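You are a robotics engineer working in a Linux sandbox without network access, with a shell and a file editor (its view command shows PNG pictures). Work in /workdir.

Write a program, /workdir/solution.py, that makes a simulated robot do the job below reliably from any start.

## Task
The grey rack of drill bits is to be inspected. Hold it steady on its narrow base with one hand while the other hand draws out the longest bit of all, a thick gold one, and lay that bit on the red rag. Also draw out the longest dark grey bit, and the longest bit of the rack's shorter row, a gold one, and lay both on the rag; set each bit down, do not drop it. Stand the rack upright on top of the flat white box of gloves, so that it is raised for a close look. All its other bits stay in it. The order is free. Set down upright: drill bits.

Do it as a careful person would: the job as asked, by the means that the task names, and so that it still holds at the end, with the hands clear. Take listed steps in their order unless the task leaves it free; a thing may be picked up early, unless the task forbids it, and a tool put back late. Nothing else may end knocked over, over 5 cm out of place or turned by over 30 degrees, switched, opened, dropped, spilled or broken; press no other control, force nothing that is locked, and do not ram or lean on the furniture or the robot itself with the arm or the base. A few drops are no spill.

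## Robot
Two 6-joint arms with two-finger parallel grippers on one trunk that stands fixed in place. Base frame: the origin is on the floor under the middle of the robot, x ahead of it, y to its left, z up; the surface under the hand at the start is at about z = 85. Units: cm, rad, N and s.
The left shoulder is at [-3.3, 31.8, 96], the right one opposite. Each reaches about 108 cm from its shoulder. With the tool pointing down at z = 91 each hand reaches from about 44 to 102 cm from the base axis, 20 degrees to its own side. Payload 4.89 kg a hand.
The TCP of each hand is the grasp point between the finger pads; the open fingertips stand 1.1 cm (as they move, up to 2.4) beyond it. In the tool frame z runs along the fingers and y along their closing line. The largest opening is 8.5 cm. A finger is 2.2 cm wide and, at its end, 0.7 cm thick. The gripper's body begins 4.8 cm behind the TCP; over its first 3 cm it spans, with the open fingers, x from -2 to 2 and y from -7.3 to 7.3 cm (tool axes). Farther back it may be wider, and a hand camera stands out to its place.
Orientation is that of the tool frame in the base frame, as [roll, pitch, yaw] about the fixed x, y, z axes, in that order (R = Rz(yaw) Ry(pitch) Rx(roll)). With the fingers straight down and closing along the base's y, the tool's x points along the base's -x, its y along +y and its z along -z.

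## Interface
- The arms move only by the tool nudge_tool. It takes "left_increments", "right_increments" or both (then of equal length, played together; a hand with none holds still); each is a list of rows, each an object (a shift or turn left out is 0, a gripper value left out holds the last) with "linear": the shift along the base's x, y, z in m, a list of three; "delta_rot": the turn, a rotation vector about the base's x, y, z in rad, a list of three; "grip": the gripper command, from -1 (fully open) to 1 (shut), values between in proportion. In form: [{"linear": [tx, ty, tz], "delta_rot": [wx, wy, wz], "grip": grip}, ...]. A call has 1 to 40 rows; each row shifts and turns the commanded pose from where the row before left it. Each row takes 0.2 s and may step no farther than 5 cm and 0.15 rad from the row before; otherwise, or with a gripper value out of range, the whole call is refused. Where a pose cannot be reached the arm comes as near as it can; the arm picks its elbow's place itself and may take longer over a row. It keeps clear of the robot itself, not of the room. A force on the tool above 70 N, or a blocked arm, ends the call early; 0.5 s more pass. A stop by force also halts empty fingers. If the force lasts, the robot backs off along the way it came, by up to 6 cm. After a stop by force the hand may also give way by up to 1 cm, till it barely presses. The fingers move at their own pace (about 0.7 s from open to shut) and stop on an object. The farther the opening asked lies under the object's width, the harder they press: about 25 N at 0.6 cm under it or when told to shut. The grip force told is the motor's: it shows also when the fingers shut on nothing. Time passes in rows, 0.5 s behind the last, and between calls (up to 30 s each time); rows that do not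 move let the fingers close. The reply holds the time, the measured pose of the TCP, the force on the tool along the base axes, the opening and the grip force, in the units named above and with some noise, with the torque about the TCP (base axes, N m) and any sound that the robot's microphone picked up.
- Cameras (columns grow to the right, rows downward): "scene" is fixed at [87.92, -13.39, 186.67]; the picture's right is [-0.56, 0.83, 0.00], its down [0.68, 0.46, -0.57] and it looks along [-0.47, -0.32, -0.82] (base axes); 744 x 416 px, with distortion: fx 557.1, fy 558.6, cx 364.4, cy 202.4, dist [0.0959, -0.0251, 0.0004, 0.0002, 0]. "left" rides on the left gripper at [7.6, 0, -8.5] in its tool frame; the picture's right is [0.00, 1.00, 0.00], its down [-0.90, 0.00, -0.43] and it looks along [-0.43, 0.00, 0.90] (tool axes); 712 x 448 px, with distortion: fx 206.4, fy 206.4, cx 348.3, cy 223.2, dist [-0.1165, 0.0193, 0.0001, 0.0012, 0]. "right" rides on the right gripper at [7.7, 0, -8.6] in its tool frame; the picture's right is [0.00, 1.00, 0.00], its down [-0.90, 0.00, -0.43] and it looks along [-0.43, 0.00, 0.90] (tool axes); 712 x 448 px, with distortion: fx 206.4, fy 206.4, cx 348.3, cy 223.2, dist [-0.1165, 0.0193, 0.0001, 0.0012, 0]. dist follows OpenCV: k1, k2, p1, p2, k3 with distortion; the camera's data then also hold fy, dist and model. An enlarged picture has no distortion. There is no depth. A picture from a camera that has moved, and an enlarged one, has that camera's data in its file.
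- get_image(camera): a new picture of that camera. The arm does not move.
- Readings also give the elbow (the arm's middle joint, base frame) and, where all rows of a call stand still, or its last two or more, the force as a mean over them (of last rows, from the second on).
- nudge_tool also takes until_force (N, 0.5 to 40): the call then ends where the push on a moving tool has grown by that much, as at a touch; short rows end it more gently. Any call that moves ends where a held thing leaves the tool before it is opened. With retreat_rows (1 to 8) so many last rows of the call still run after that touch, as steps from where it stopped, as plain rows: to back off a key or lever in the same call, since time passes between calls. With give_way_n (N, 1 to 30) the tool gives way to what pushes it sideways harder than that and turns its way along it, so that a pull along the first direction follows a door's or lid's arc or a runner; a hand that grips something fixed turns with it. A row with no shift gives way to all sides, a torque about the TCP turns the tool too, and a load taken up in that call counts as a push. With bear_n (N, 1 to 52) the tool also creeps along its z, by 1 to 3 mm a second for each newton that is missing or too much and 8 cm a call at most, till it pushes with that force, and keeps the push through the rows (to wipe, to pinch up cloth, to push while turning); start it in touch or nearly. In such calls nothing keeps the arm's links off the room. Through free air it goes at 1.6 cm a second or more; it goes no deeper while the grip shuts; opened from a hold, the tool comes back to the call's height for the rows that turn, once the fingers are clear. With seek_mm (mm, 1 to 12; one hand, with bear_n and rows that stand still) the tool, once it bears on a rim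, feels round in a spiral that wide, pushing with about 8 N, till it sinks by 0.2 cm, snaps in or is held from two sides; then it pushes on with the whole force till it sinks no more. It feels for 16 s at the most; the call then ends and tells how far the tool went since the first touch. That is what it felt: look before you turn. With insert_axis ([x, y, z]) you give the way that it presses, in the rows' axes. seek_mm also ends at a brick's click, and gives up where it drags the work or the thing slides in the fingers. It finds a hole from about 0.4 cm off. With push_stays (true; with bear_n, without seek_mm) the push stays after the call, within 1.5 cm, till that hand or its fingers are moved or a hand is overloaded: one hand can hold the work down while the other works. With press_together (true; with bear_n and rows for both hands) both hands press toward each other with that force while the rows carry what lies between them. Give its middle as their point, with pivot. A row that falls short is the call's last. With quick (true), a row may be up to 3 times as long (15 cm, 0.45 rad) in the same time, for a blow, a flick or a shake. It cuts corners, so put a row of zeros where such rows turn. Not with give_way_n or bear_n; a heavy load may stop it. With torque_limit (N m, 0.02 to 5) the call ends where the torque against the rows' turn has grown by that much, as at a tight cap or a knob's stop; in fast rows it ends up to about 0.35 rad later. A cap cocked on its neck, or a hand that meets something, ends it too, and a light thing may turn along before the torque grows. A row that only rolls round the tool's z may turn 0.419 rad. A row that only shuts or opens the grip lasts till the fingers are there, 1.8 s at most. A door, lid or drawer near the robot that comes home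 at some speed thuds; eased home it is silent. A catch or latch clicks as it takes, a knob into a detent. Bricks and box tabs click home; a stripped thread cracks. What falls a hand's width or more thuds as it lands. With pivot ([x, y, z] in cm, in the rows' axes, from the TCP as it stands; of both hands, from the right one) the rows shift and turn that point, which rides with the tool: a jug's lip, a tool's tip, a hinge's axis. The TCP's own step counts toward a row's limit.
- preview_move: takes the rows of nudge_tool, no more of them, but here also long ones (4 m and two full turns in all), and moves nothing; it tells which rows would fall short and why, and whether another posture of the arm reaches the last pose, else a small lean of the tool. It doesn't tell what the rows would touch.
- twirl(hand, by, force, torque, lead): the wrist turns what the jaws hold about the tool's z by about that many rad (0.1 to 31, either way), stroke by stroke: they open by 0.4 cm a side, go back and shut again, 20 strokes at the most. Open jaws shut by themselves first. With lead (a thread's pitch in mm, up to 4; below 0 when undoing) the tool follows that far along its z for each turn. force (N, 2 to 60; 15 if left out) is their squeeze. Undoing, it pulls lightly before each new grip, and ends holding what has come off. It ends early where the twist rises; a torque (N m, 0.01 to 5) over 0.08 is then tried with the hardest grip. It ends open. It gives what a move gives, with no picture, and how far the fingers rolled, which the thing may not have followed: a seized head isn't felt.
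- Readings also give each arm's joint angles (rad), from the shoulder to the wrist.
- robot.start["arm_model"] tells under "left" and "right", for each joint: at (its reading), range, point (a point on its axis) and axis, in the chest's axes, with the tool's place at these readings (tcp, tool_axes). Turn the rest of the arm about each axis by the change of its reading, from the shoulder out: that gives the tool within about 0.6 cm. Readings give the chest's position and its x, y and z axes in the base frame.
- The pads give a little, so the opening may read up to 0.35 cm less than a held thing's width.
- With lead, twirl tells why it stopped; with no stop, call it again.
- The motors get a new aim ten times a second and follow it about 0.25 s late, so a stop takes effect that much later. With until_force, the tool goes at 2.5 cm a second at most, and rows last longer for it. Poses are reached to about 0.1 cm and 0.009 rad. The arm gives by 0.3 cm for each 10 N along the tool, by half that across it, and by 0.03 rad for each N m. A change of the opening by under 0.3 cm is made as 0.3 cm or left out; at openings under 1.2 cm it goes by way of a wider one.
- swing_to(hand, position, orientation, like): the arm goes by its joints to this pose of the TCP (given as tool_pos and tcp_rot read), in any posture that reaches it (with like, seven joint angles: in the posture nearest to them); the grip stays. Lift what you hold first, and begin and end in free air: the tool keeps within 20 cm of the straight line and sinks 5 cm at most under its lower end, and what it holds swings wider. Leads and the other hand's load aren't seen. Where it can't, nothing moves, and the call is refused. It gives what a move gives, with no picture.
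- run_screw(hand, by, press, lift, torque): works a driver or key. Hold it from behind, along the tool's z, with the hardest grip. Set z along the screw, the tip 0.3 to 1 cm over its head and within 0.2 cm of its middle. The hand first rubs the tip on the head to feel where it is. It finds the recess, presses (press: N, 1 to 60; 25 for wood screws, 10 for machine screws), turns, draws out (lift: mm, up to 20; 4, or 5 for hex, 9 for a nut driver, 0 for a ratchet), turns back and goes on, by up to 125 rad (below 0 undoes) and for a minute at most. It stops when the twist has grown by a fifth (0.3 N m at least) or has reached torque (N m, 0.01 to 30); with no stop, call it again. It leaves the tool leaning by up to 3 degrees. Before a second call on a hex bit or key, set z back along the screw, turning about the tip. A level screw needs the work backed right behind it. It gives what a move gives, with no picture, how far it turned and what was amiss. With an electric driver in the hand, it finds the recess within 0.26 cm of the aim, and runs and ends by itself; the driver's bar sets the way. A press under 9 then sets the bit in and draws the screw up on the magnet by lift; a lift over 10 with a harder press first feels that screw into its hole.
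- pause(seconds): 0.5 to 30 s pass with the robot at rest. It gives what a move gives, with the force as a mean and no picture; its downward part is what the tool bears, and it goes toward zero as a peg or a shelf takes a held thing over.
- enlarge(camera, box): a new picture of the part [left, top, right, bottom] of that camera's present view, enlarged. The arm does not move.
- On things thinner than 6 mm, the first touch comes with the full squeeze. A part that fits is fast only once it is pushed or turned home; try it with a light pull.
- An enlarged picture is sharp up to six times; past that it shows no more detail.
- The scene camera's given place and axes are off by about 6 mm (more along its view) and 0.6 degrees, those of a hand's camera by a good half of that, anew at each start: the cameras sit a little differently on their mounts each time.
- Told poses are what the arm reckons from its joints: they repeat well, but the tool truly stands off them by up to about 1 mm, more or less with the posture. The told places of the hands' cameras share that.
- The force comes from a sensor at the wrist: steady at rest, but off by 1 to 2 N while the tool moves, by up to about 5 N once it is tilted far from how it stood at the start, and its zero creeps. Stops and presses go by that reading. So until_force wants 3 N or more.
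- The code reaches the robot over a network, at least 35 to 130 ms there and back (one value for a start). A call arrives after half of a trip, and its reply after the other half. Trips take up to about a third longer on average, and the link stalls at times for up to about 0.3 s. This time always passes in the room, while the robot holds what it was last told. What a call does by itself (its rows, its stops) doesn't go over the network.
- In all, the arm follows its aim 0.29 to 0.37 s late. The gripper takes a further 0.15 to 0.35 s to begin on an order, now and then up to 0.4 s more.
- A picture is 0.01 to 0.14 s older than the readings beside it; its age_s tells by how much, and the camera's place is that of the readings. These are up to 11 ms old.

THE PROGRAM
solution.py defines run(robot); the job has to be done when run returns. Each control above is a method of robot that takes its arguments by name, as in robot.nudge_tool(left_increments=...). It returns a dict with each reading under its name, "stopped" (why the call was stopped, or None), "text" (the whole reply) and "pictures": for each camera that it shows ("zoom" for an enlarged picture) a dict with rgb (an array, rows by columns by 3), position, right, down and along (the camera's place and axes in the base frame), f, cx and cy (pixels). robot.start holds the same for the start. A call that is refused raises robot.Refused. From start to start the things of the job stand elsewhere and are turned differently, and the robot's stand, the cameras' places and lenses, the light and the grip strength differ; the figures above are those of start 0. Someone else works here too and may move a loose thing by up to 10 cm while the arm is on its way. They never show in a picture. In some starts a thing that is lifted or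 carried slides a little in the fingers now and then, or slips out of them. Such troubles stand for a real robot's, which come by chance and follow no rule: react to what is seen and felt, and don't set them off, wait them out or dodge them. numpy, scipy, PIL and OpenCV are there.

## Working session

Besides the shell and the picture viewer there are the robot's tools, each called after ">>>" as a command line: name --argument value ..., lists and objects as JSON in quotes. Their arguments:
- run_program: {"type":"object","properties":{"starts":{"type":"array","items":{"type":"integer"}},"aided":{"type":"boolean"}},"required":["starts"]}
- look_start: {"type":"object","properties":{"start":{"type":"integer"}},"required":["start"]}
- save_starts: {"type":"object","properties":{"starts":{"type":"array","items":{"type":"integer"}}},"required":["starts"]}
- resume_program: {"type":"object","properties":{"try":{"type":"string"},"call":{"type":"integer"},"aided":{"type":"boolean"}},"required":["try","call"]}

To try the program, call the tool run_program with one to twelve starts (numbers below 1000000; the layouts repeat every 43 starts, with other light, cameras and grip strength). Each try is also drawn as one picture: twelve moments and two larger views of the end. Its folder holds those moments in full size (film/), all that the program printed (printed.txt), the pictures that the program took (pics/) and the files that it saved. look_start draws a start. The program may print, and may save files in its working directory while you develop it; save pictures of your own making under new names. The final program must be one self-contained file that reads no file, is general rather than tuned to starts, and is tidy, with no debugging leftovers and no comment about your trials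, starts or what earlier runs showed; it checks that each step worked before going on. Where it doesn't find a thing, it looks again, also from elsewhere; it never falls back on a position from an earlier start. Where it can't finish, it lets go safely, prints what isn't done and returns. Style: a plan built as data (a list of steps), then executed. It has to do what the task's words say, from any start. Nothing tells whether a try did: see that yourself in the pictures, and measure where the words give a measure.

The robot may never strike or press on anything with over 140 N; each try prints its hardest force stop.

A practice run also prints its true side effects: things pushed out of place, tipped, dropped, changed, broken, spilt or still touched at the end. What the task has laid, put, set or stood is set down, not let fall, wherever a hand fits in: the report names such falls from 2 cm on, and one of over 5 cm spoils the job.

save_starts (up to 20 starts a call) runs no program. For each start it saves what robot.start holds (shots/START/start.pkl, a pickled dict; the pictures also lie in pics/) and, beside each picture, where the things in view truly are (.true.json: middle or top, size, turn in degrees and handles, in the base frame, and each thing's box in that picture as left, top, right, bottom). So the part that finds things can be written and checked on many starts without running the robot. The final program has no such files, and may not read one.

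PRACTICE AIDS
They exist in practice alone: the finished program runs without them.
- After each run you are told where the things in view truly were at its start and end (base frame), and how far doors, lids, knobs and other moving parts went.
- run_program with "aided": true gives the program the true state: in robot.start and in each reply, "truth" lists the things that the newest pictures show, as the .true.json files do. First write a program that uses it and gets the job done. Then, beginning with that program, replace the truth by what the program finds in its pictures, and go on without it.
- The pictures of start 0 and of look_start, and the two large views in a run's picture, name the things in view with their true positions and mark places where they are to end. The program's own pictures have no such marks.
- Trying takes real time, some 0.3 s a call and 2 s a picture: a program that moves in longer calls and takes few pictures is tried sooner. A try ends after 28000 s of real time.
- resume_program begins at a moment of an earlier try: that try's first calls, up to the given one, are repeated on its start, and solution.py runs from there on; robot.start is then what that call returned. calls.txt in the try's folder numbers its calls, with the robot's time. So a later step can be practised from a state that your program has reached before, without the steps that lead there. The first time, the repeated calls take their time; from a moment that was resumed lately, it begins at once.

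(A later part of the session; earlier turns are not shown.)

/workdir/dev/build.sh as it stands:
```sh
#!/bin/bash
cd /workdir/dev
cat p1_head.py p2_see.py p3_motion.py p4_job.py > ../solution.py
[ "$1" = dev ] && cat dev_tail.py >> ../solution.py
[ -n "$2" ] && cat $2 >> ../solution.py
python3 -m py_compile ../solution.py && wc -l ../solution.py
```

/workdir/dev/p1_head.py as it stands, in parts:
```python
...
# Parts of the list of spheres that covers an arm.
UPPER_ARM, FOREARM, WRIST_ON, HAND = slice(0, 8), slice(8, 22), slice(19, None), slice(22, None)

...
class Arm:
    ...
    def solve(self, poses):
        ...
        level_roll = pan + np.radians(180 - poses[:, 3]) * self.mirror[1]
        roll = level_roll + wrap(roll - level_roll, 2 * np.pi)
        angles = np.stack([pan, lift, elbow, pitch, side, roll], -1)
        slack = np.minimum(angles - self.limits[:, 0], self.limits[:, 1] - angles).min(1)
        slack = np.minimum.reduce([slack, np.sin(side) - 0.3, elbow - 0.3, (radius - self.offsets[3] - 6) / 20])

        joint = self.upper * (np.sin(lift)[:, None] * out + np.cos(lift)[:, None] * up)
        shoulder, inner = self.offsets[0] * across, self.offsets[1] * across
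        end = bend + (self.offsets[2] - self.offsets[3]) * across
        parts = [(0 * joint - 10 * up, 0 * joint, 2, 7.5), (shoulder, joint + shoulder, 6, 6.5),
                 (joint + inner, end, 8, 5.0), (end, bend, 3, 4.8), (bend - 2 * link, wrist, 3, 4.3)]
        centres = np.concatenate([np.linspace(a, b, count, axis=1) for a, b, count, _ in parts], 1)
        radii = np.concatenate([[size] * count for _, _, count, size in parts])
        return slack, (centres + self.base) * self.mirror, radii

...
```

```bash
cd /workdir/dev && mkdir -p /tmp/before && cp *.py /tmp/before/ && python3 - <<'EOF'
p='p1_head.py'; s=open(p).read()
def sub(a,b):
    global s
    assert s.count(a)==1,a
    s=s.replace(a,b)
sub("slice(0, 8), slice(8, 22), slice(19, None), slice(22, None)","slice(0, 9), slice(9, 23), slice(20, None), slice(23, None)")
sub("""        end = bend + (self.offsets[2] - self.offsets[3]) * across
        parts = [(0 * joint - 10 * up, 0 * joint, 2, 7.5), (shoulder, joint + shoulder, 6, 6.5),
""","""        housing, end = 0.9 * joint + shoulder + 4 * across, bend + (self.offsets[2] - self.offsets[3]) * across
        parts = [(0 * joint - 10 * up, 0 * joint, 2, 7.5), (shoulder, joint + shoulder, 6, 6.5), (housing, housing, 1, 6.5),
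""")
open(p,'w').write(s)
EOF
./build.sh; head -12 t_see.py; export OMP_NUM_THREADS=1 OPENBLAS_NUM_THREADS=1
(cd /tmp/before && timeout 560 python3 t_fake.py 0 > /tmp/f0_before.txt 2>&1) & timeout 560 python3 t_fake.py 0 > /tmp/f0_after.txt 2>&1; wait; echo BEFORE; cut -c1-200 /tmp/f0_before.txt; echo AFTER; cut -c1-200 /tmp/f0_after.txt
```

```text
1238 ../solution.py
from common import *
import sys,time
exec(open('p1_head.py').read()+open('p2_see.py').read())
np.set_printoptions(precision=2,suppress=True,linewidth=170)
BITXY={'10':(-5.036,-.495),'9.5':(-3.6,-.495),'9':(-2.211,-.495),'8.7':(-.864,-.495),'8.5':(.443,-.495),'8':(1.729,-.495),'7.5':(2.969,-.495),'7.2':(4.164,-.495),'7':(5.322,-.495),'6.8':(-5.198,-2.7),'6.4':(-2.987,-2.7),'6':(-1.917,-2.7),'5.8':(-.869,-2.7),'5.5':(.125,-2.7),'5.2':(1.123,-2.7),'5':(2.073,-2.7),'4.8':(3.038,-2.7),'4.5':(3.944,-2.7),'4.2':(4.841,-2.7),'4':(5.695,-2.7)}
def true_rack(things):
    T={t['name']:t for t in things}
    if 'drill index' not in T:return None
    r=T['drill index'];A=[(0,0)];B=[r['centre'][:2]];r0=Thing(*r['centre'][:2],r['foot_top_z'][0],r['yaw'],RACK_SIZE)
    for n,t in T.items():
        if 'bit' in n and np.hypot(*(r0.local(t['centre'])[:2]-BITXY[n.split()[0]]))<.3 and t['tilt']<2:A.append(BITXY[n.split()[0]]);B.append(t['centre'][:2])
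    A=np.c_[A,np.zeros(len(A))]
BEFORE
0 (0, -21, -62, 3.0) 225 t 217 90 21 min 0.8 right None 2 0.0 slack [0.8, 9.3] bring_rack []
5 (0, -18, -57, 2.2) 225 t 215 93 21 min 1.6 right lid 2 0.0 load [1.6, 1.6] bring_rack [('left', "Bit(name='lo", '4', '2.6')]
6 (0, -21, -62, 3.0) 225 t 211 90 21 min -1.1 right lid 2 0.0 (60, 300, 6) [-1.1, 8.6] bring_rack []
8 (0, -17, -70, 1.4) 225 t 218 91 21 min -2.6 right lid 2 0.0 (60, 300, 6) [-2.6, 8.6] bring_rack []
10 (-1, -22, -58, 3.0) 225 t 214 90 21 min 0.4 right None 2 0.0 slack [0.4, 9.3] survey []
18 (0, -21, -63, 3.0) 225 t 212 90 21 min 0.6 right lid 2 0.0 (60, 300, 6) [0.6, 8.6] bring_rack []
25 (0, -18, -55, 2.1) 225 t 215 93 21 min 1.6 right lid 2 0.0 load [1.6, 1.6] bring_rack [('left', "Bit(name='lo", '4', '2.6')]
29 (0, -21, -62, 3.0) 225 t 212 90 21 min -0.8 right lid 2 0.0 (60, 300, 6) [-0.8, 8.6] bring_rack []
38 (0, -21, -70, 3.0) 225 t 217 91 21 min 0.3 right None 2 0.0 slack [0.3, 9.3] survey []
42 (-1, -21, -60, 3.0) 225 t 212 90 21 min 0.5 right lid 2 0.0 (60, 300, 6) [0.5, 9.0] bring_rack []
1.7481332736744184
AFTER
0 (0, -21, -62, 3.0) 225 t 217 90 21 min 0.8 right None 2 0.0 slack [0.8, 9.3] bring_rack []
5 (0, -18, -57, 2.2) 225 t 215 93 21 min 1.6 right lid 2 0.0 load [1.6, 1.6] bring_rack [('left', "Bit(name='lo", '4', '2.6')]
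6 (0, -21, -62, 3.0) 225 t 211 90 21 min -1.1 right lid 2 0.0 (60, 300, 6) [-1.1, 8.6] bring_rack []
8 (0, -17, -70, 1.4) 225 t 218 91 21 min -2.6 right lid 2 0.0 (60, 300, 6) [-2.6, 8.6] bring_rack []
10 (-1, -22, -58, 3.0) 225 t 214 90 21 min 0.4 right None 2 0.0 slack [0.4, 9.3] survey []
18 (0, -21, -63, 3.0) 225 t 212 90 21 min 0.6 right lid 2 0.0 (60, 300, 6) [0.6, 8.6] bring_rack []
25 (0, -18, -55, 2.1) 225 t 218 94 21 min 1.6 right lid 2 0.0 load [1.6, 1.6] bring_rack [('left', "Bit(name='lo", '5', '2.6')]
29 (0, -21, -62, 3.0) 225 t 212 90 21 min -0.8 right lid 2 0.0 (60, 300, 6) [-0.8, 8.6] bring_rack []
38 (0, -21, -70, 3.0) 225 t 217 91 21 min 0.3 right None 2 0.0 slack [0.3, 9.3] survey []
42 (-1, -21, -60, 3.0) 225 t 212 90 21 min 0.5 right lid 2 0.0 (60, 300, 6) [0.5, 9.0] bring_rack []
1.834523908860465
```

```bash
cd /workdir/dev && export OMP_NUM_THREADS=1 OPENBLAS_NUM_THREADS=1
batch(){ NOISE=1 python3 t_fake.py 0; NOISE=2 python3 t_fake.py 0; python3 t_fake.py 1; python3 t_fake.py 2; }
(cd /tmp/before && batch > /tmp/g_before.txt 2>&1) & batch > /tmp/g_after.txt 2>&1; wait
for f in before after; do echo $f; grep -c . /tmp/g_$f.txt; grep -E "FAIL|Error" /tmp/g_$f.txt | cut -c1-220; grep -E "^[0-9]+\.[0-9]+$" /tmp/g_$f.txt; done
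```

```text
before
55
8 FAIL bring the rack within reach of both hands there is no room to work on the rack | rack 53 -45 -24 glove box 39 -63 33 rag 41 -25 2 None
1.6863318729534882
1.8580630177674418
2.564456958860465
2.7750537960697677
after
62
8 FAIL bring the rack within reach of both hands there is no room to work on the rack | rack 53 -45 -24 glove box 39 -63 33 rag 41 -25 2 None
1.8281871700232557
1.936360467883721
2.6877716652790697
2.875572689651163
```

```bash
cd /workdir/dev && ./build.sh && md5sum ../solution.py && grep -c "practice logging" ../solution.py; diff ../solution.py keep/solution_025.py; awk '{ if (length>m) m=length } END {print "longest line", m}' ../solution.py
```

```text
1238 ../solution.py
46d03ed34c8196229521c0fb5ac078f4  ../solution.py
0
146c146
< UPPER_ARM, FOREARM, WRIST_ON, HAND = slice(0, 9), slice(9, 23), slice(20, None), slice(23, None)
---
> UPPER_ARM, FOREARM, WRIST_ON, HAND = slice(0, 8), slice(8, 22), slice(19, None), slice(22, None)
205,206c205,206
<         housing, end = 0.9 * joint + shoulder + 4 * across, bend + (self.offsets[2] - self.offsets[3]) * across
<         parts = [(0 * joint - 10 * up, 0 * joint, 2, 7.5), (shoulder, joint + shoulder, 6, 6.5), (housing, housing, 1, 6.5),
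---
>         end = bend + (self.offsets[2] - self.offsets[3]) * across
>         parts = [(0 * joint - 10 * up, 0 * joint, 2, 7.5), (shoulder, joint + shoulder, 6, 6.5),
546d545
<     wood = cv2.medianBlur(wood.astype(np.uint8), 11)
longest line 135
```

>>> run_program --starts '[2152,2185,2169,2183,2151,2154,2156,2157,2161,2163,2165,2167]'

```text
start 2152: the program ran to its end; ended at 256 s after 111 calls; force stops 0; side effects: none; picture: runs/028_start2152/film.png
truly, at the start (base frame, cm): drill index middle [58.3, -35.0, 93.2], turned -96.0 degrees; 10 mm drill bit middle [58.3, -30.0, 95.7], turned -12.0 degrees; shop rag middle [53.3, -14.2, 85.1], its own corners [[44.4, -6.0, 85.1], [45.0, -22.7, 85.2], [61.7, -22.2, 85.1], [61.1, -5.5, 85.2]], 100% lying open; 9.5 mm drill bit middle [58.2, -31.4, 95.5], turned 25.0 degrees; 6.8 mm drill bit middle [56.1, -29.6, 93.6], turned -96.0 degrees; box of nitrile gloves middle [51.3, -82.1, 88.3], turned 115.0 degrees; 7 mm drill bit middle [57.3, -40.3, 94.4], turned -76.0 degrees; 7.2 mm drill bit middle [57.4, -39.1, 94.5], turned -113.0 degrees; 7.5 mm drill bit middle [57.5, -37.9, 94.6], turned -150.0 degrees; 8 mm drill bit middle [57.6, -36.7, 94.8], turned 173.0 degrees; 8.5 mm drill bit middle [57.8, -35.4, 95.1], turned 136.0 degrees; 4.2 mm drill bit middle [55.1, -39.6, 92.5], turned -86.0 degrees; 4.5 mm drill bit middle [55.2, -38.7, 92.6], turned -123.0 degrees; 4.8 mm drill bit middle [55.3, -37.8, 92.8], turned -160.0 degrees; 8.7 mm drill bit middle [57.9, -34.1, 95.1], turned 99.0 degrees; 5 mm drill bit middle [55.4, -36.8, 92.8], turned 163.0 degrees
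truly, at the end (base frame, cm): drill index middle [51.5, -82.0, 99.8], turned -65.0 degrees; 10 mm drill bit middle [53.1, -14.7, 85.6], turned 137.0 degrees; shop rag middle [53.3, -14.2, 85.1], its own corners [[44.4, -6.0, 85.1], [45.0, -22.7, 85.2], [61.7, -22.2, 85.1], [61.1, -5.5, 85.2]], 100% lying open; 9.5 mm drill bit middle [55.4, -17.0, 85.5], turned 137.0 degrees; 6.8 mm drill bit middle [50.7, -12.5, 85.4], turned -44.0 degrees; box of nitrile gloves middle [51.3, -82.1, 88.3], turned 115.0 degrees; 9 mm drill bit middle [50.1, -80.2, 101.8], turned 93.0 degrees; 8.7 mm drill bit middle [50.7, -81.5, 101.7], turned 130.0 degrees; 6.4 mm drill bit middle [47.8, -80.5, 100.0], turned 9.0 degrees; 6 mm drill bit middle [48.3, -81.4, 99.8], turned 46.0 degrees; 8.5 mm drill bit middle [51.3, -82.7, 101.6], turned 168.0 degrees; 8 mm drill bit middle [51.8, -83.8, 101.4], turned -156.0 degrees
truly, parts that move: receiver switch slides from 0 (shut) to 10 (open) mm: 0 at the start, 0 to 0 on the way, 0 at the end; tester button slides from 0 (shut) to 3 (open) mm: -0 at the start, -0 to -0 on the way, -0 at the end; servo arm turns from -50 (shut) to 50 (open) degrees: -0 at the start, -0 to -0 on the way, -0 at the end
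Done.

start 2185: the program ran to its end; ended at 289 s after 119 calls; force stops 0; side effects: none; picture: runs/028_start2185/film.png
truly, at the start (base frame, cm): drill index middle [42.6, -33.5, 93.2], turned 166.0 degrees; 10 mm drill bit middle [47.6, -34.2, 95.7], turned -110.0 degrees; shop rag middle [48.3, -14.2, 85.1], its own corners [[39.4, -6.0, 85.1], [40.0, -22.7, 85.2], [56.7, -22.2, 85.1], [56.1, -5.5, 85.2]], 100% lying open; 9.5 mm drill bit middle [46.2, -33.9, 95.5], turned -73.0 degrees; 6.8 mm drill bit middle [48.2, -32.1, 93.6], turned 166.0 degrees; box of nitrile gloves middle [46.2, -81.1, 88.3], turned -107.0 degrees; 7 mm drill bit middle [37.5, -31.7, 94.4], turned -174.0 degrees; 7.2 mm drill bit middle [38.6, -32.0, 94.5], turned 149.0 degrees; 7.5 mm drill bit middle [39.8, -32.3, 94.6], turned 112.0 degrees; 8 mm drill bit middle [41.0, -32.6, 94.8], turned 75.0 degrees; 8.5 mm drill bit middle [42.2, -32.9, 95.1], turned 38.0 degrees; 8.7 mm drill bit middle [43.5, -33.2, 95.1], turned 1.0 degrees; 9 mm drill bit middle [44.8, -33.5, 95.3], turned -36.0 degrees; 4.8 mm drill bit middle [40.3, -30.2, 92.8], turned 102.0 degrees; 4.5 mm drill bit middle [39.4, -29.9, 92.6], turned 139.0 degrees; 4.2 mm drill bit middle [38.5, -29.7, 92.5], turned 176.0 degrees
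truly, at the end (base frame, cm): drill index middle [46.0, -81.1, 99.8], turned -107.0 degrees; 10 mm drill bit middle [48.2, -14.4, 85.6], turned 138.0 degrees; shop rag middle [48.3, -14.2, 85.1], its own corners [[39.4, -6.0, 85.1], [40.0, -22.7, 85.2], [56.7, -22.2, 85.1], [56.1, -5.5, 85.2]], 100% lying open; 9.5 mm drill bit middle [50.4, -16.6, 85.5], turned 137.0 degrees; 6.8 mm drill bit middle [45.8, -12.2, 85.4], turned -43.0 degrees; box of nitrile gloves middle [46.2, -81.1, 88.3], turned -107.0 degrees; 9 mm drill bit middle [46.1, -78.8, 101.9], turned 51.0 degrees; 6.4 mm drill bit middle [44.2, -77.4, 100.1], turned -33.0 degrees; 8.7 mm drill bit middle [45.8, -80.1, 101.7], turned 88.0 degrees; 6 mm drill bit middle [43.9, -78.5, 99.9], turned 4.0 degrees; 5.8 mm drill bit middle [43.6, -79.5, 99.8], turned 41.0 degrees; 8.5 mm drill bit middle [45.4, -81.4, 101.7], turned 125.0 degrees; 5.5 mm drill bit middle [43.4, -80.4, 99.7], turned 78.0 degrees; 8 mm drill bit middle [45.0, -82.6, 101.4], turned 162.0 degrees; 5.2 mm drill bit middle [43.1, -81.4, 99.5], turned 115.0 degrees; 7.5 mm drill bit middle [44.7, -83.8, 101.2], turned -161.0 degrees
truly, parts that move: receiver switch slides from 0 (shut) to 10 (open) mm: 0 at the start, 0 to 0 on the way, 0 at the end; tester button slides from 0 (shut) to 3 (open) mm: -0 at the start, -0 to -0 on the way, -0 at the end; servo arm turns from -50 (shut) to 50 (open) degrees: -0 at the start, -0 to -0 on the way, -0 at the end
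Trouble with 'hold the rack by its base': the rack is not seen where it was
Done.

start 2169: the program ran to its end; ended at 254 s after 111 calls; force stops 0; side effects: none; picture: runs/028_start2169/film.png
truly, at the start (base frame, cm): drill index middle [41.5, -52.9, 93.2], turned 23.0 degrees; 10 mm drill bit middle [37.1, -55.4, 95.7], turned 107.0 degrees; shop rag middle [43.3, -24.2, 85.1], its own corners [[34.4, -16.0, 85.1], [35.0, -32.7, 85.2], [51.7, -32.2, 85.1], [51.1, -15.5, 85.2]], 100% lying open; 9.5 mm drill bit middle [38.4, -54.8, 95.5], turned 144.0 degrees; 6.8 mm drill bit middle [37.8, -57.4, 93.6], turned 23.0 degrees; box of nitrile gloves middle [43.4, -73.7, 88.3], turned 172.0 degrees; 8.5 mm drill bit middle [42.1, -53.2, 95.1], turned -105.0 degrees; 8 mm drill bit middle [43.3, -52.7, 94.8], turned -68.0 degrees; 7.5 mm drill bit middle [44.4, -52.2, 94.6], turned -31.0 degrees; 8.7 mm drill bit middle [40.9, -53.7, 95.1], turned -142.0 degrees; 7.2 mm drill bit middle [45.5, -51.8, 94.5], turned 6.0 degrees; 7 mm drill bit middle [46.6, -51.3, 94.4], turned 43.0 degrees; 9 mm drill bit middle [39.7, -54.3, 95.3], turned -179.0 degrees; 5 mm drill bit middle [44.5, -54.6, 92.8], turned -78.0 degrees; 5.2 mm drill bit middle [43.6, -55.0, 92.9], turned -115.0 degrees; 4.8 mm drill bit middle [45.3, -54.2, 92.8], turned -41.0 degrees
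truly, at the end (base frame, cm): drill index middle [43.3, -73.8, 99.8], turned -8.0 degrees; 10 mm drill bit middle [43.4, -24.8, 85.6], turned 138.0 degrees; shop rag middle [43.3, -24.2, 85.1], its own corners [[34.4, -16.0, 85.1], [35.0, -32.7, 85.2], [51.7, -32.2, 85.1], [51.1, -15.5, 85.2]], 100% lying open; 9.5 mm drill bit middle [45.7, -26.9, 85.5], turned 137.0 degrees; 6.8 mm drill bit middle [41.0, -22.6, 85.4], turned 136.0 degrees; box of nitrile gloves middle [43.4, -73.7, 88.3], turned 172.0 degrees; 9 mm drill bit middle [41.1, -74.0, 101.8], turned 150.0 degrees; 8.7 mm drill bit middle [42.4, -74.1, 101.7], turned -173.0 degrees; 8.5 mm drill bit middle [43.7, -74.3, 101.6], turned -136.0 degrees; 8 mm drill bit middle [45.0, -74.5, 101.4], turned -99.0 degrees; 7.5 mm drill bit middle [46.2, -74.7, 101.2], turned -62.0 degrees; 7.2 mm drill bit middle [47.4, -74.8, 101.0], turned -25.0 degrees; 7 mm drill bit middle [48.5, -75.0, 101.0], turned 12.0 degrees; 6.4 mm drill bit middle [40.0, -76.0, 100.0], turned 66.0 degrees; 6 mm drill bit middle [41.0, -76.2, 99.8], turned 103.0 degrees; 5.8 mm drill bit middle [42.1, -76.3, 99.7], turned 140.0 degrees
Done.

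start 2183: the program ran to its end; ended at 270 s after 111 calls; force stops 0; side effects: none; picture: runs/028_start2183/film.png
truly, at the start (base frame, cm): drill index middle [51.4, -39.0, 93.2], turned 1.0 degrees; 10 mm drill bit middle [46.4, -39.6, 95.7], turned 85.0 degrees; shop rag middle [53.3, -19.2, 85.1], its own corners [[44.4, -11.0, 85.1], [45.0, -27.7, 85.2], [61.7, -27.2, 85.1], [61.1, -10.5, 85.2]], 100% lying open; 9.5 mm drill bit middle [47.8, -39.6, 95.5], turned 122.0 degrees; 6.8 mm drill bit middle [46.2, -41.8, 93.6], turned 1.0 degrees; box of nitrile gloves middle [59.1, -80.7, 88.3], turned 98.0 degrees; 9 mm drill bit middle [49.2, -39.6, 95.3], turned 159.0 degrees; 8.7 mm drill bit middle [50.5, -39.5, 95.1], turned -164.0 degrees; 8.5 mm drill bit middle [51.8, -39.5, 95.1], turned -127.0 degrees; 6.4 mm drill bit middle [48.5, -41.8, 93.5], turned 75.0 degrees; 6 mm drill bit middle [49.5, -41.7, 93.3], turned 112.0 degrees; 8 mm drill bit middle [53.1, -39.5, 94.8], turned -90.0 degrees; 5.8 mm drill bit middle [50.6, -41.7, 93.2], turned 149.0 degrees; 7.5 mm drill bit middle [54.4, -39.4, 94.6], turned -53.0 degrees; 7.2 mm drill bit middle [55.6, -39.4, 94.5], turned -16.0 degrees; 7 mm drill bit middle [56.7, -39.4, 94.4], turned 21.0 degrees
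truly, at the end (base frame, cm): drill index middle [59.2, -80.8, 99.8], turned -82.0 degrees; 10 mm drill bit middle [52.7, -18.8, 85.6], turned 138.0 degrees; shop rag middle [53.3, -19.2, 85.1], its own corners [[44.4, -11.0, 85.1], [45.0, -27.7, 85.2], [61.7, -27.2, 85.1], [61.1, -10.5, 85.2]], 100% lying open; 9.5 mm drill bit middle [55.0, -21.0, 85.5], turned 137.0 degrees; 6.8 mm drill bit middle [50.4, -16.5, 85.4], turned -43.0 degrees; box of nitrile gloves middle [59.1, -80.7, 88.3], turned 98.0 degrees; 9 mm drill bit middle [58.4, -78.6, 101.8], turned 76.0 degrees; 6.4 mm drill bit middle [56.1, -78.2, 100.0], turned -8.0 degrees; 6 mm drill bit middle [56.2, -79.2, 99.8], turned 29.0 degrees; 8.7 mm drill bit middle [58.6, -80.0, 101.7], turned 113.0 degrees; 5.8 mm drill bit middle [56.4, -80.3, 99.8], turned 66.0 degrees; 8.5 mm drill bit middle [58.8, -81.3, 101.6], turned 150.0 degrees; 5.5 mm drill bit middle [56.5, -81.3, 99.6], turned 103.0 degrees; 8 mm drill bit middle [58.9, -82.6, 101.4], turned -173.0 degrees; 5.2 mm drill bit middle [56.7, -82.3, 99.5], turned 140.0 degrees; 5 mm drill bit middle [56.8, -83.2, 99.4], turned 177.0 degrees
truly, parts that move: receiver switch slides from 0 (shut) to 10 (open) mm: 0 at the start, 0 to 0 on the way, 0 at the end
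Done.

start 2151: the program ran to its end; ended at 268 s after 111 calls; force stops 0; side effects: none; picture: runs/028_start2151/film.png
truly, at the start (base frame, cm): drill index middle [45.0, -60.2, 93.2], turned -32.0 degrees; 10 mm drill bit middle [40.4, -57.9, 95.7], turned 52.0 degrees; shop rag middle [53.3, -24.2, 85.1], its own corners [[44.4, -16.0, 85.1], [45.0, -32.7, 85.2], [61.7, -32.2, 85.1], [61.1, -15.5, 85.2]], 100% lying open; 9.5 mm drill bit middle [41.7, -58.7, 95.5], turned 89.0 degrees; 6.8 mm drill bit middle [39.1, -59.7, 93.6], turned -32.0 degrees; box of nitrile gloves middle [55.0, -88.0, 88.3], turned -145.0 degrees; 9 mm drill bit middle [42.8, -59.4, 95.3], turned 126.0 degrees; 8.7 mm drill bit middle [44.0, -60.1, 95.1], turned 163.0 degrees; 5.2 mm drill bit middle [44.5, -63.0, 92.9], turned -170.0 degrees; 8.5 mm drill bit middle [45.1, -60.8, 95.1], turned -160.0 degrees; 5 mm drill bit middle [45.4, -63.5, 92.8], turned -133.0 degrees; 8 mm drill bit middle [46.2, -61.5, 94.8], turned -123.0 degrees; 4.8 mm drill bit middle [46.1, -64.0, 92.8], turned -96.0 degrees; 4.5 mm drill bit middle [46.9, -64.5, 92.6], turned -59.0 degrees; 7.5 mm drill bit middle [47.3, -62.1, 94.6], turned -86.0 degrees; 7.2 mm drill bit middle [48.3, -62.7, 94.5], turned -49.0 degrees
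truly, at the end (base frame, cm): drill index middle [54.8, -87.8, 99.8], turned -145.0 degrees; 10 mm drill bit middle [53.4, -24.8, 85.6], turned 138.0 degrees; shop rag middle [53.3, -24.2, 85.1], its own corners [[44.4, -16.0, 85.1], [45.0, -32.7, 85.2], [61.7, -32.2, 85.1], [61.1, -15.5, 85.2]], 100% lying open; 9.5 mm drill bit middle [55.8, -27.1, 85.5], turned 136.0 degrees; 6.8 mm drill bit middle [51.2, -22.7, 85.4], turned 137.0 degrees; box of nitrile gloves middle [55.0, -88.0, 88.3], turned -145.0 degrees; 6.4 mm drill bit middle [55.7, -83.9, 100.1], turned -71.0 degrees; 6 mm drill bit middle [54.8, -84.5, 99.9], turned -34.0 degrees; 5.8 mm drill bit middle [53.9, -85.1, 99.8], turned 3.0 degrees; 9 mm drill bit middle [56.3, -86.2, 101.9], turned 13.0 degrees; 5.5 mm drill bit middle [53.1, -85.7, 99.7], turned 40.0 degrees; 8.7 mm drill bit middle [55.2, -86.9, 101.7], turned 50.0 degrees; 5.2 mm drill bit middle [52.3, -86.3, 99.5], turned 77.0 degrees; 8.5 mm drill bit middle [54.1, -87.7, 101.7], turned 87.0 degrees; 5 mm drill bit middle [51.5, -86.8, 99.4], turned 114.0 degrees; 4.8 mm drill bit middle [50.8, -87.4, 99.4], turned 151.0 degrees
truly, parts that move: tester button slides from 0 (shut) to 3 (open) mm: -0 at the start, -0 to -0 on the way, -0 at the end; receiver switch slides from 0 (shut) to 10 (open) mm: 0 at the start, 0 to 0 on the way, 0 at the end; servo arm turns from -50 (shut) to 50 (open) degrees: -0 at the start, -0 to -0 on the way, -0 at the end
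Done.

start 2154: the program ran to its end; ended at 259 s after 111 calls; force stops 0; side effects: none; picture: runs/028_start2154/film.png
truly, at the start (base frame, cm): drill index middle [46.6, -49.1, 93.2], turned -22.0 degrees; 10 mm drill bit middle [41.7, -47.7, 95.7], turned 62.0 degrees; shop rag middle [48.3, -19.2, 85.1], its own corners [[39.4, -11.0, 85.1], [40.0, -27.7, 85.2], [56.7, -27.2, 85.1], [56.1, -10.5, 85.2]], 100% lying open; 9.5 mm drill bit middle [43.0, -48.3, 95.5], turned 99.0 degrees; 6.8 mm drill bit middle [40.7, -49.7, 93.6], turned -22.0 degrees; box of nitrile gloves middle [48.5, -67.3, 88.3], turned 165.0 degrees; 9 mm drill bit middle [44.3, -48.8, 95.3], turned 136.0 degrees; 8.7 mm drill bit middle [45.6, -49.3, 95.1], turned 173.0 degrees; 8.5 mm drill bit middle [46.8, -49.8, 95.1], turned -150.0 degrees; 8 mm drill bit middle [48.0, -50.2, 94.8], turned -113.0 degrees; 7.5 mm drill bit middle [49.1, -50.7, 94.6], turned -76.0 degrees; 6.4 mm drill bit middle [42.8, -50.5, 93.5], turned 52.0 degrees; 6 mm drill bit middle [43.8, -50.9, 93.3], turned 89.0 degrees; 5.8 mm drill bit middle [44.7, -51.3, 93.2], turned 126.0 degrees; 7.2 mm drill bit middle [50.2, -51.1, 94.5], turned -39.0 degrees; 5.5 mm drill bit middle [45.7, -51.7, 93.1], turned 163.0 degrees
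truly, at the end (base frame, cm): drill index middle [48.5, -67.5, 99.8], turned -15.0 degrees; 10 mm drill bit middle [48.0, -19.5, 85.6], turned 137.0 degrees; shop rag middle [48.3, -19.2, 85.1], its own corners [[39.4, -11.0, 85.1], [40.0, -27.7, 85.2], [56.7, -27.2, 85.1], [56.1, -10.5, 85.2]], 100% lying open; 9.5 mm drill bit middle [50.3, -21.7, 85.5], turned 137.0 degrees; 6.8 mm drill bit middle [45.8, -17.3, 85.4], turned -44.0 degrees; box of nitrile gloves middle [48.5, -67.3, 88.3], turned 165.0 degrees; 9 mm drill bit middle [46.2, -67.4, 101.8], turned 143.0 degrees; 8.7 mm drill bit middle [47.5, -67.7, 101.7], turned -180.0 degrees; 8.5 mm drill bit middle [48.8, -68.1, 101.6], turned -143.0 degrees; 8 mm drill bit middle [50.1, -68.4, 101.4], turned -106.0 degrees; 7.5 mm drill bit middle [51.2, -68.7, 101.2], turned -69.0 degrees; 7.2 mm drill bit middle [52.4, -69.0, 101.0], turned -32.0 degrees; 6.4 mm drill bit middle [44.9, -69.3, 100.0], turned 59.0 degrees; 6 mm drill bit middle [46.0, -69.6, 99.8], turned 96.0 degrees; 7 mm drill bit middle [53.5, -69.3, 101.0], turned 5.0 degrees; 5.8 mm drill bit middle [47.0, -69.9, 99.7], turned 133.0 degrees
Done.

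start 2156: the program ran to its end; ended at 264 s after 111 calls; force stops 0; side effects: none; picture: runs/028_start2156/film.png
truly, at the start (base frame, cm): drill index middle [56.6, -42.3, 93.2], turned -151.0 degrees; 10 mm drill bit middle [60.7, -39.4, 95.7], turned -67.0 degrees; shop rag middle [48.3, -19.2, 85.1], its own corners [[39.4, -11.0, 85.1], [40.0, -27.7, 85.2], [56.7, -27.2, 85.1], [56.1, -10.5, 85.2]], 100% lying open; 9.5 mm drill bit middle [59.5, -40.1, 95.5], turned -30.0 degrees; 6.8 mm drill bit middle [59.8, -37.4, 93.6], turned -151.0 degrees; box of nitrile gloves middle [43.4, -78.9, 88.3], turned -22.0 degrees; 7 mm drill bit middle [51.7, -44.4, 94.4], turned -131.0 degrees; 7.2 mm drill bit middle [52.7, -43.9, 94.5], turned -168.0 degrees; 7.5 mm drill bit middle [53.8, -43.3, 94.6], turned 155.0 degrees; 8 mm drill bit middle [54.8, -42.7, 94.8], turned 118.0 degrees; 8.5 mm drill bit middle [56.0, -42.1, 95.1], turned 81.0 degrees; 4 mm drill bit middle [50.3, -42.7, 92.4], turned -104.0 degrees; 4.2 mm drill bit middle [51.1, -42.3, 92.5], turned -141.0 degrees; 8.7 mm drill bit middle [57.1, -41.4, 95.1], turned 44.0 degrees; 4.5 mm drill bit middle [51.8, -41.8, 92.6], turned -178.0 degrees; 4.8 mm drill bit middle [52.6, -41.4, 92.8], turned 145.0 degrees
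truly, at the end (base frame, cm): drill index middle [43.2, -79.3, 99.8], turned -22.0 degrees; 10 mm drill bit middle [48.4, -19.1, 85.6], turned 137.0 degrees; shop rag middle [48.3, -19.2, 85.1], its own corners [[39.4, -11.0, 85.1], [40.0, -27.7, 85.2], [56.7, -27.2, 85.1], [56.1, -10.5, 85.2]], 100% lying open; 9.5 mm drill bit middle [50.6, -21.4, 85.5], turned 136.0 degrees; 6.8 mm drill bit middle [45.9, -17.0, 85.4], turned -43.0 degrees; box of nitrile gloves middle [43.4, -78.9, 88.3], turned -22.0 degrees; 9 mm drill bit middle [41.0, -78.9, 101.9], turned 136.0 degrees; 8.7 mm drill bit middle [42.2, -79.4, 101.7], turned 173.0 degrees; 8.5 mm drill bit middle [43.5, -79.9, 101.7], turned -150.0 degrees; 8 mm drill bit middle [44.7, -80.4, 101.4], turned -113.0 degrees; 7.5 mm drill bit middle [45.8, -80.8, 101.2], turned -76.0 degrees; 7.2 mm drill bit middle [46.9, -81.3, 101.1], turned -39.0 degrees; 7 mm drill bit middle [48.0, -81.7, 101.0], turned -2.0 degrees; 6.4 mm drill bit middle [39.5, -80.7, 100.1], turned 52.0 degrees; 6 mm drill bit middle [40.5, -81.1, 99.9], turned 89.0 degrees; 5.2 mm drill bit middle [43.3, -82.2, 99.5], turned -160.0 degrees
Done.

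start 2157: the program ran to its end; ended at 261 s after 111 calls; force stops 0; side effects: none; picture: runs/028_start2157/film.png
truly, at the start (base frame, cm): drill index middle [50.3, -40.5, 93.2], turned -152.0 degrees; 10 mm drill bit middle [54.5, -37.6, 95.7], turned -68.0 degrees; shop rag middle [48.3, -19.2, 85.1], its own corners [[39.4, -11.0, 85.1], [40.0, -27.7, 85.2], [56.7, -27.2, 85.1], [56.1, -10.5, 85.2]], 100% lying open; 9.5 mm drill bit middle [53.2, -38.3, 95.5], turned -31.0 degrees; 6.8 mm drill bit middle [53.6, -35.6, 93.6], turned -152.0 degrees; box of nitrile gloves middle [50.5, -88.6, 88.3], turned -29.0 degrees; 7 mm drill bit middle [45.4, -42.6, 94.4], turned -132.0 degrees; 7.2 mm drill bit middle [46.4, -42.0, 94.5], turned -169.0 degrees; 7.5 mm drill bit middle [47.4, -41.5, 94.6], turned 154.0 degrees; 8 mm drill bit middle [48.5, -40.9, 94.8], turned 117.0 degrees; 8.5 mm drill bit middle [49.7, -40.3, 95.1], turned 80.0 degrees; 8.7 mm drill bit middle [50.8, -39.6, 95.1], turned 43.0 degrees; 9 mm drill bit middle [52.0, -39.0, 95.3], turned 6.0 degrees; 4 mm drill bit middle [44.0, -40.8, 92.4], turned -105.0 degrees; 4.2 mm drill bit middle [44.8, -40.4, 92.5], turned -142.0 degrees; 4.5 mm drill bit middle [45.5, -40.0, 92.6], turned -179.0 degrees
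truly, at the end (base frame, cm): drill index middle [50.3, -88.9, 99.8], turned -29.0 degrees; 10 mm drill bit middle [48.2, -19.3, 85.6], turned 137.0 degrees; shop rag middle [48.3, -19.2, 85.1], its own corners [[39.4, -11.0, 85.1], [40.0, -27.7, 85.2], [56.7, -27.2, 85.1], [56.1, -10.5, 85.2]], 100% lying open; 9.5 mm drill bit middle [50.4, -21.6, 85.5], turned 136.0 degrees; 6.8 mm drill bit middle [45.9, -17.2, 85.4], turned -44.0 degrees; box of nitrile gloves middle [50.5, -88.6, 88.3], turned -29.0 degrees; 9 mm drill bit middle [48.2, -88.2, 101.9], turned 129.0 degrees; 8.7 mm drill bit middle [49.3, -88.9, 101.7], turned 166.0 degrees; 8.5 mm drill bit middle [50.5, -89.5, 101.7], turned -157.0 degrees; 6.4 mm drill bit middle [46.4, -89.8, 100.1], turned 45.0 degrees; 8 mm drill bit middle [51.6, -90.1, 101.4], turned -120.0 degrees; 6 mm drill bit middle [47.4, -90.3, 99.9], turned 82.0 degrees; 7.5 mm drill bit middle [52.7, -90.7, 101.2], turned -83.0 degrees; 5.8 mm drill bit middle [48.3, -90.8, 99.8], turned 119.0 degrees; cover screw middle [63.7, -61.3, 85.4], turned 3.0 degrees; 7.2 mm drill bit middle [53.7, -91.3, 101.1], turned -46.0 degrees
truly, parts that move: tester button slides from 0 (shut) to 3 (open) mm: -0 at the start, -0 to -0 on the way, -0 at the end; servo arm turns from -50 (shut) to 50 (open) degrees: -0 at the start, -0 to -0 on the way, -0 at the end; receiver switch slides from 0 (shut) to 10 (open) mm: 0 at the start, 0 to 0 on the way, 0 at the end
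Done.

start 2161: the program ran to its end; ended at 263 s after 111 calls; force stops 0; side effects: none; picture: runs/028_start2161/film.png
truly, at the start (base frame, cm): drill index middle [48.9, -38.8, 93.2], turned -105.0 degrees; 10 mm drill bit middle [49.7, -33.9, 95.7], turned -21.0 degrees; shop rag middle [43.3, -19.2, 85.1], its own corners [[34.4, -11.0, 85.1], [35.0, -27.7, 85.2], [51.7, -27.2, 85.1], [51.1, -10.5, 85.2]], 100% lying open; 9.5 mm drill bit middle [49.4, -35.2, 95.5], turned 16.0 degrees; 6.8 mm drill bit middle [47.7, -33.1, 93.6], turned -105.0 degrees; box of nitrile gloves middle [47.1, -92.9, 88.3], turned 78.0 degrees; 7 mm drill bit middle [47.0, -43.9, 94.4], turned -85.0 degrees; 7.2 mm drill bit middle [47.3, -42.7, 94.5], turned -122.0 degrees; 7.5 mm drill bit middle [47.6, -41.6, 94.6], turned -159.0 degrees; 8 mm drill bit middle [48.0, -40.4, 94.8], turned 164.0 degrees; 8.5 mm drill bit middle [48.3, -39.2, 95.1], turned 127.0 degrees; 4 mm drill bit middle [44.8, -43.6, 92.4], turned -58.0 degrees; 4.2 mm drill bit middle [45.0, -42.8, 92.5], turned -95.0 degrees; 4.5 mm drill bit middle [45.3, -41.9, 92.6], turned -132.0 degrees; 4.8 mm drill bit middle [45.5, -41.1, 92.8], turned -169.0 degrees; 8.7 mm drill bit middle [48.6, -37.9, 95.1], turned 90.0 degrees
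truly, at the end (base frame, cm): drill index middle [47.1, -92.9, 99.8], turned -102.0 degrees; 10 mm drill bit middle [42.9, -19.6, 85.6], turned 136.0 degrees; shop rag middle [43.3, -19.2, 85.1], its own corners [[34.4, -11.0, 85.1], [35.0, -27.7, 85.2], [51.7, -27.2, 85.1], [51.1, -10.5, 85.2]], 100% lying open; 9.5 mm drill bit middle [45.2, -21.8, 85.5], turned 136.0 degrees; 6.8 mm drill bit middle [40.7, -17.3, 85.4], turned -43.0 degrees; box of nitrile gloves middle [47.1, -92.9, 88.3], turned 78.0 degrees; insulating tape middle [62.0, 38.0, 85.9], turned -90.0 degrees; cover screw middle [58.7, -61.3, 85.4], turned 3.0 degrees; cover screw middle [59.9, -61.2, 85.4], turned 3.0 degrees; 6.4 mm drill bit middle [45.1, -89.5, 100.0], turned -28.0 degrees; 9 mm drill bit middle [47.1, -90.7, 101.8], turned 56.0 degrees; cover screw middle [61.1, -61.2, 85.4], turned 3.0 degrees; cover screw middle [62.3, -61.1, 85.4], turned 3.0 degrees; 6 mm drill bit middle [44.9, -90.5, 99.8], turned 9.0 degrees; spares tray middle [64.0, -58.5, 85.7], turned -87.0 degrees; 8.7 mm drill bit middle [46.8, -92.0, 101.7], turned 93.0 degrees
truly, parts that move: receiver switch slides from 0 (shut) to 10 (open) mm: 0 at the start, 0 to 0 on the way, 0 at the end; servo arm turns from -50 (shut) to 50 (open) degrees: -0 at the start, -0 to -0 on the way, -0 at the end; tester button slides from 0 (shut) to 3 (open) mm: -0 at the start, -0 to -0 on the way, -0 at the end
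Done.

start 2163: the program ran to its end; ended at 268 s after 111 calls; force stops 0; side effects: none; picture: runs/028_start2163/film.png
truly, at the start (base frame, cm): drill index middle [39.8, -36.7, 93.2], turned 81.0 degrees; 10 mm drill bit middle [39.5, -41.7, 95.7], turned 165.0 degrees; shop rag middle [43.3, -14.2, 85.1], its own corners [[34.4, -6.0, 85.1], [35.0, -22.7, 85.2], [51.7, -22.2, 85.1], [51.1, -5.5, 85.2]], 100% lying open; 9.5 mm drill bit middle [39.7, -40.3, 95.5], turned -158.0 degrees; 6.8 mm drill bit middle [41.6, -42.2, 93.6], turned 81.0 degrees; box of nitrile gloves middle [44.7, -76.8, 88.3], turned -172.0 degrees; 9 mm drill bit middle [39.9, -38.9, 95.3], turned -121.0 degrees; 8.7 mm drill bit middle [40.2, -37.6, 95.1], turned -84.0 degrees; 8.5 mm drill bit middle [40.4, -36.3, 95.1], turned -47.0 degrees; 6.4 mm drill bit middle [42.0, -40.1, 93.5], turned 155.0 degrees; 8 mm drill bit middle [40.6, -35.0, 94.8], turned -10.0 degrees; 6 mm drill bit middle [42.2, -39.0, 93.3], turned -168.0 degrees; 5.8 mm drill bit middle [42.3, -38.0, 93.2], turned -131.0 degrees; 7.5 mm drill bit middle [40.8, -33.8, 94.6], turned 27.0 degrees; 5.5 mm drill bit middle [42.5, -37.0, 93.1], turned -94.0 degrees; 7.2 mm drill bit middle [41.0, -32.6, 94.5], turned 64.0 degrees
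truly, at the end (base frame, cm): drill index middle [44.8, -77.0, 99.8], turned 8.0 degrees; 10 mm drill bit middle [43.8, -14.6, 85.6], turned 138.0 degrees; shop rag middle [43.3, -14.2, 85.1], its own corners [[34.4, -6.0, 85.1], [35.0, -22.7, 85.2], [51.7, -22.2, 85.1], [51.1, -5.5, 85.2]], 100% lying open; 9.5 mm drill bit middle [46.1, -16.6, 85.5], turned 136.0 degrees; 6.8 mm drill bit middle [41.3, -12.2, 85.4], turned -44.0 degrees; box of nitrile gloves middle [44.7, -76.8, 88.3], turned -172.0 degrees; 8.5 mm drill bit middle [45.3, -77.4, 101.6], turned -120.0 degrees; 8 mm drill bit middle [46.6, -77.2, 101.4], turned -83.0 degrees; 8.7 mm drill bit middle [44.0, -77.6, 101.7], turned -157.0 degrees; 7.5 mm drill bit middle [47.8, -77.0, 101.2], turned -46.0 degrees; 9 mm drill bit middle [42.7, -77.7, 101.8], turned 166.0 degrees; 7.2 mm drill bit middle [49.0, -76.8, 101.1], turned -9.0 degrees; 7 mm drill bit middle [50.2, -76.7, 101.0], turned 28.0 degrees; 5.5 mm drill bit middle [45.3, -79.6, 99.6], turned -167.0 degrees; 6.4 mm drill bit middle [42.2, -80.0, 100.0], turned 82.0 degrees; 4.2 mm drill bit middle [50.0, -78.9, 99.1], turned 18.0 degrees
truly, parts that move: lamp knob turns from 0 (shut) to 90 (open) degrees: 90 at the start, 90 to 90 on the way, 90 at the end; tester button slides from 0 (shut) to 3 (open) mm: -0 at the start, -0 to -0 on the way, -0 at the end; receiver switch slides from 0 (shut) to 10 (open) mm: 0 at the start, 0 to 0 on the way, 0 at the end
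Done.

start 2165: the program ran to its end; ended at 269 s after 111 calls; force stops 0; side effects: none; picture: runs/028_start2165/film.png
truly, at the start (base frame, cm): drill index middle [43.3, -55.8, 93.2], turned 26.0 degrees; 10 mm drill bit middle [39.0, -58.4, 95.7], turned 110.0 degrees; shop rag middle [43.3, -24.2, 85.1], its own corners [[34.4, -16.0, 85.1], [35.0, -32.7, 85.2], [51.7, -32.2, 85.1], [51.1, -15.5, 85.2]], 100% lying open; 9.5 mm drill bit middle [40.3, -57.8, 95.5], turned 147.0 degrees; 6.8 mm drill bit middle [39.8, -60.5, 93.6], turned 26.0 degrees; box of nitrile gloves middle [38.2, -88.6, 88.3], turned -71.0 degrees; 9 mm drill bit middle [41.5, -57.2, 95.3], turned -176.0 degrees; lamp knob middle [77.7, 2.1, 135.0], turned to 90.0 degrees (shut 0.0, open 90.0); 6.4 mm drill bit middle [41.8, -59.5, 93.5], turned 100.0 degrees; corroded battery plug middle [65.7, -15.0, 88.7], turned 63.0 degrees; 8.7 mm drill bit middle [42.7, -56.6, 95.1], turned -139.0 degrees; transmitter back cover middle [62.8, 11.1, 86.2], turned 94.0 degrees; 8.5 mm drill bit middle [43.9, -56.0, 95.1], turned -102.0 degrees
truly, at the end (base frame, cm): drill index middle [38.0, -88.6, 99.8], turned -71.0 degrees; 10 mm drill bit middle [43.4, -24.4, 85.6], turned 137.0 degrees; shop rag middle [43.3, -24.2, 85.1], its own corners [[34.4, -16.0, 85.1], [35.0, -32.7, 85.2], [51.7, -32.2, 85.1], [51.1, -15.5, 85.2]], 100% lying open; 9.5 mm drill bit middle [45.7, -26.6, 85.5], turned 136.0 degrees; 6.8 mm drill bit middle [41.0, -22.1, 85.4], turned -44.0 degrees; box of nitrile gloves middle [38.2, -88.6, 88.3], turned -71.0 degrees; 9 mm drill bit middle [36.8, -86.6, 101.9], turned 87.0 degrees; 8.7 mm drill bit middle [37.3, -87.9, 101.7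], turned 124.0 degrees; 6.4 mm drill bit middle [34.5, -86.6, 100.1], turned 3.0 degrees; insulating tape middle [62.0, 33.0, 85.9], turned -90.0 degrees; 8.5 mm drill bit middle [37.7, -89.1, 101.7], turned 161.0 degrees; 6 mm drill bit middle [34.8, -87.6, 99.9], turned 40.0 degrees; 8 mm drill bit middle [38.1, -90.4, 101.4], turned -162.0 degrees; 5.8 mm drill bit middle [35.2, -88.6, 99.8], turned 77.0 degrees; cover screw middle [58.7, -66.3, 85.4], turned 3.0 degrees; pliers middle [63.2, 45.3, 85.8], turned 10.0 degrees
truly, parts that move: lamp knob turns from 0 (shut) to 90 (open) degrees: 90 at the start, 90 to 90 on the way, 90 at the end; receiver switch slides from 0 (shut) to 10 (open) mm: 0 at the start, 0 to 0 on the way, 0 at the end; tester button slides from 0 (shut) to 3 (open) mm: -0 at the start, -0 to -0 on the way, -0 at the end
Done.

start 2167: the program ran to its end; ended at 271 s after 111 calls; force stops 0; side effects: none; picture: runs/028_start2167/film.png
truly, at the start (base frame, cm): drill index middle [49.5, -57.5, 93.2], turned 99.0 degrees; 10 mm drill bit middle [50.8, -62.4, 95.7], turned -177.0 degrees; shop rag middle [48.3, -14.2, 85.1], its own corners [[39.4, -6.0, 85.1], [40.0, -22.7, 85.2], [56.7, -22.2, 85.1], [56.1, -5.5, 85.2]], 100% lying open; 9.5 mm drill bit middle [50.5, -61.0, 95.5], turned -140.0 degrees; 6.8 mm drill bit middle [53.0, -62.3, 93.6], turned 99.0 degrees; box of nitrile gloves middle [50.8, -85.8, 88.3], turned 7.0 degrees; 8 mm drill bit middle [49.7, -55.8, 94.8], turned 8.0 degrees; 7.5 mm drill bit middle [49.5, -54.5, 94.6], turned 45.0 degrees; 8.5 mm drill bit middle [49.9, -57.0, 95.1], turned -29.0 degrees; 7.2 mm drill bit middle [49.3, -53.4, 94.5], turned 82.0 degrees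; 7 mm drill bit middle [49.2, -52.2, 94.4], turned 119.0 degrees; 8.7 mm drill bit middle [50.1, -58.3, 95.1], turned -66.0 degrees; 9 mm drill bit middle [50.3, -59.7, 95.3], turned -103.0 degrees; 4.8 mm drill bit middle [51.7, -54.1, 92.8], turned 35.0 degrees; 5.2 mm drill bit middle [52.0, -56.0, 92.9], turned -39.0 degrees; 4 mm drill bit middle [51.3, -51.5, 92.4], turned 146.0 degrees
truly, at the end (base frame, cm): drill index middle [50.9, -86.2, 99.8], turned 7.0 degrees; 10 mm drill bit middle [47.8, -14.5, 85.6], turned 137.0 degrees; shop rag middle [48.3, -14.2, 85.1], its own corners [[39.4, -6.0, 85.1], [40.0, -22.7, 85.2], [56.7, -22.2, 85.1], [56.1, -5.5, 85.2]], 100% lying open; 9.5 mm drill bit middle [50.1, -16.7, 85.5], turned 136.0 degrees; 6.8 mm drill bit middle [45.6, -12.2, 85.4], turned -41.0 degrees; box of nitrile gloves middle [50.8, -85.8, 88.3], turned 7.0 degrees; 9 mm drill bit middle [48.8, -86.9, 101.9], turned 165.0 degrees; 8.7 mm drill bit middle [50.1, -86.8, 101.7], turned -158.0 degrees; 8.5 mm drill bit middle [51.4, -86.6, 101.7], turned -121.0 degrees; 8 mm drill bit middle [52.7, -86.5, 101.4], turned -84.0 degrees; 7.5 mm drill bit middle [53.9, -86.3, 101.2], turned -47.0 degrees; 7.2 mm drill bit middle [55.1, -86.2, 101.1], turned -10.0 degrees; 7 mm drill bit middle [56.3, -86.0, 101.0], turned 27.0 degrees; 6.4 mm drill bit middle [48.3, -89.2, 100.1], turned 81.0 degrees; 6 mm drill bit middle [49.3, -89.1, 99.9], turned 118.0 degrees; 5.8 mm drill bit middle [50.4, -89.0, 99.8], turned 155.0 degrees
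truly, parts that move: receiver switch slides from 0 (shut) to 10 (open) mm: 0 at the start, 0 to 0 on the way, 0 at the end; tester button slides from 0 (shut) to 3 (open) mm: -0 at the start, -0 to -0 on the way, -0 at the end
Done.
```

```bash
cd /workdir && md5sum solution.py && cp solution.py dev/keep/solution_028.py && ls runs/028_start2185/pics/*.png | xargs -n1 basename | tr '\n' ' '; echo; ls runs/028_start2185/film; sed -n 12,40p runs/028_start2185/calls.txt | tr '\n' ';'
```

```text
46d03ed34c8196229521c0fb5ac078f4  solution.py
000_left.png 000_right.png 000_scene.png 003_left.png 004_right.png 007_right.png 011_right.png 027_right.png 033_right.png 038_left.png 039_right.png 044_right.png 053_left.png 058_left.png 070_left.png 076_left.png 080_left.png 091_left.png 097_left.png 100_left.png 110_left.png 116_left.png 122_right.png 125_right.png 138_right.png 144_right.png 146_left.png 
00_0s.png
01_31s.png
02_55s.png
03_71s.png
04_91s.png
05_111s.png
06_133s.png
07_160s.png
08_197s.png
09_220s.png
10_258s.png
11_289s.png
12 36.2 s pause;13 37.7 s nudge_tool;14 39.6 s nudge_tool;15 40.8 s pause;16 47.7 s nudge_tool;17 50.2 s nudge_tool;18 51.3 s nudge_tool;19 52.6 s nudge_tool;20 54.9 s nudge_tool;21 55.0 s get_image;22 57.5 s nudge_tool;23 59.0 s nudge_tool;24 65.7 s nudge_tool;25 67.8 s nudge_tool;26 67.9 s get_image;27 70.9 s pause;28 72.0 s nudge_tool;29 75.7 s nudge_tool;30 75.8 s get_image;31 76.0 s get_image;32 83.6 s nudge_tool;33 87.3 s nudge_tool;34 87.4 s get_image;35 91.2 s nudge_tool;36 94.9 s nudge_tool;37 98.8 s nudge_tool;38 100.9 s nudge_tool;39 105.0 s nudge_tool;40 105.1 s get_image;
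```

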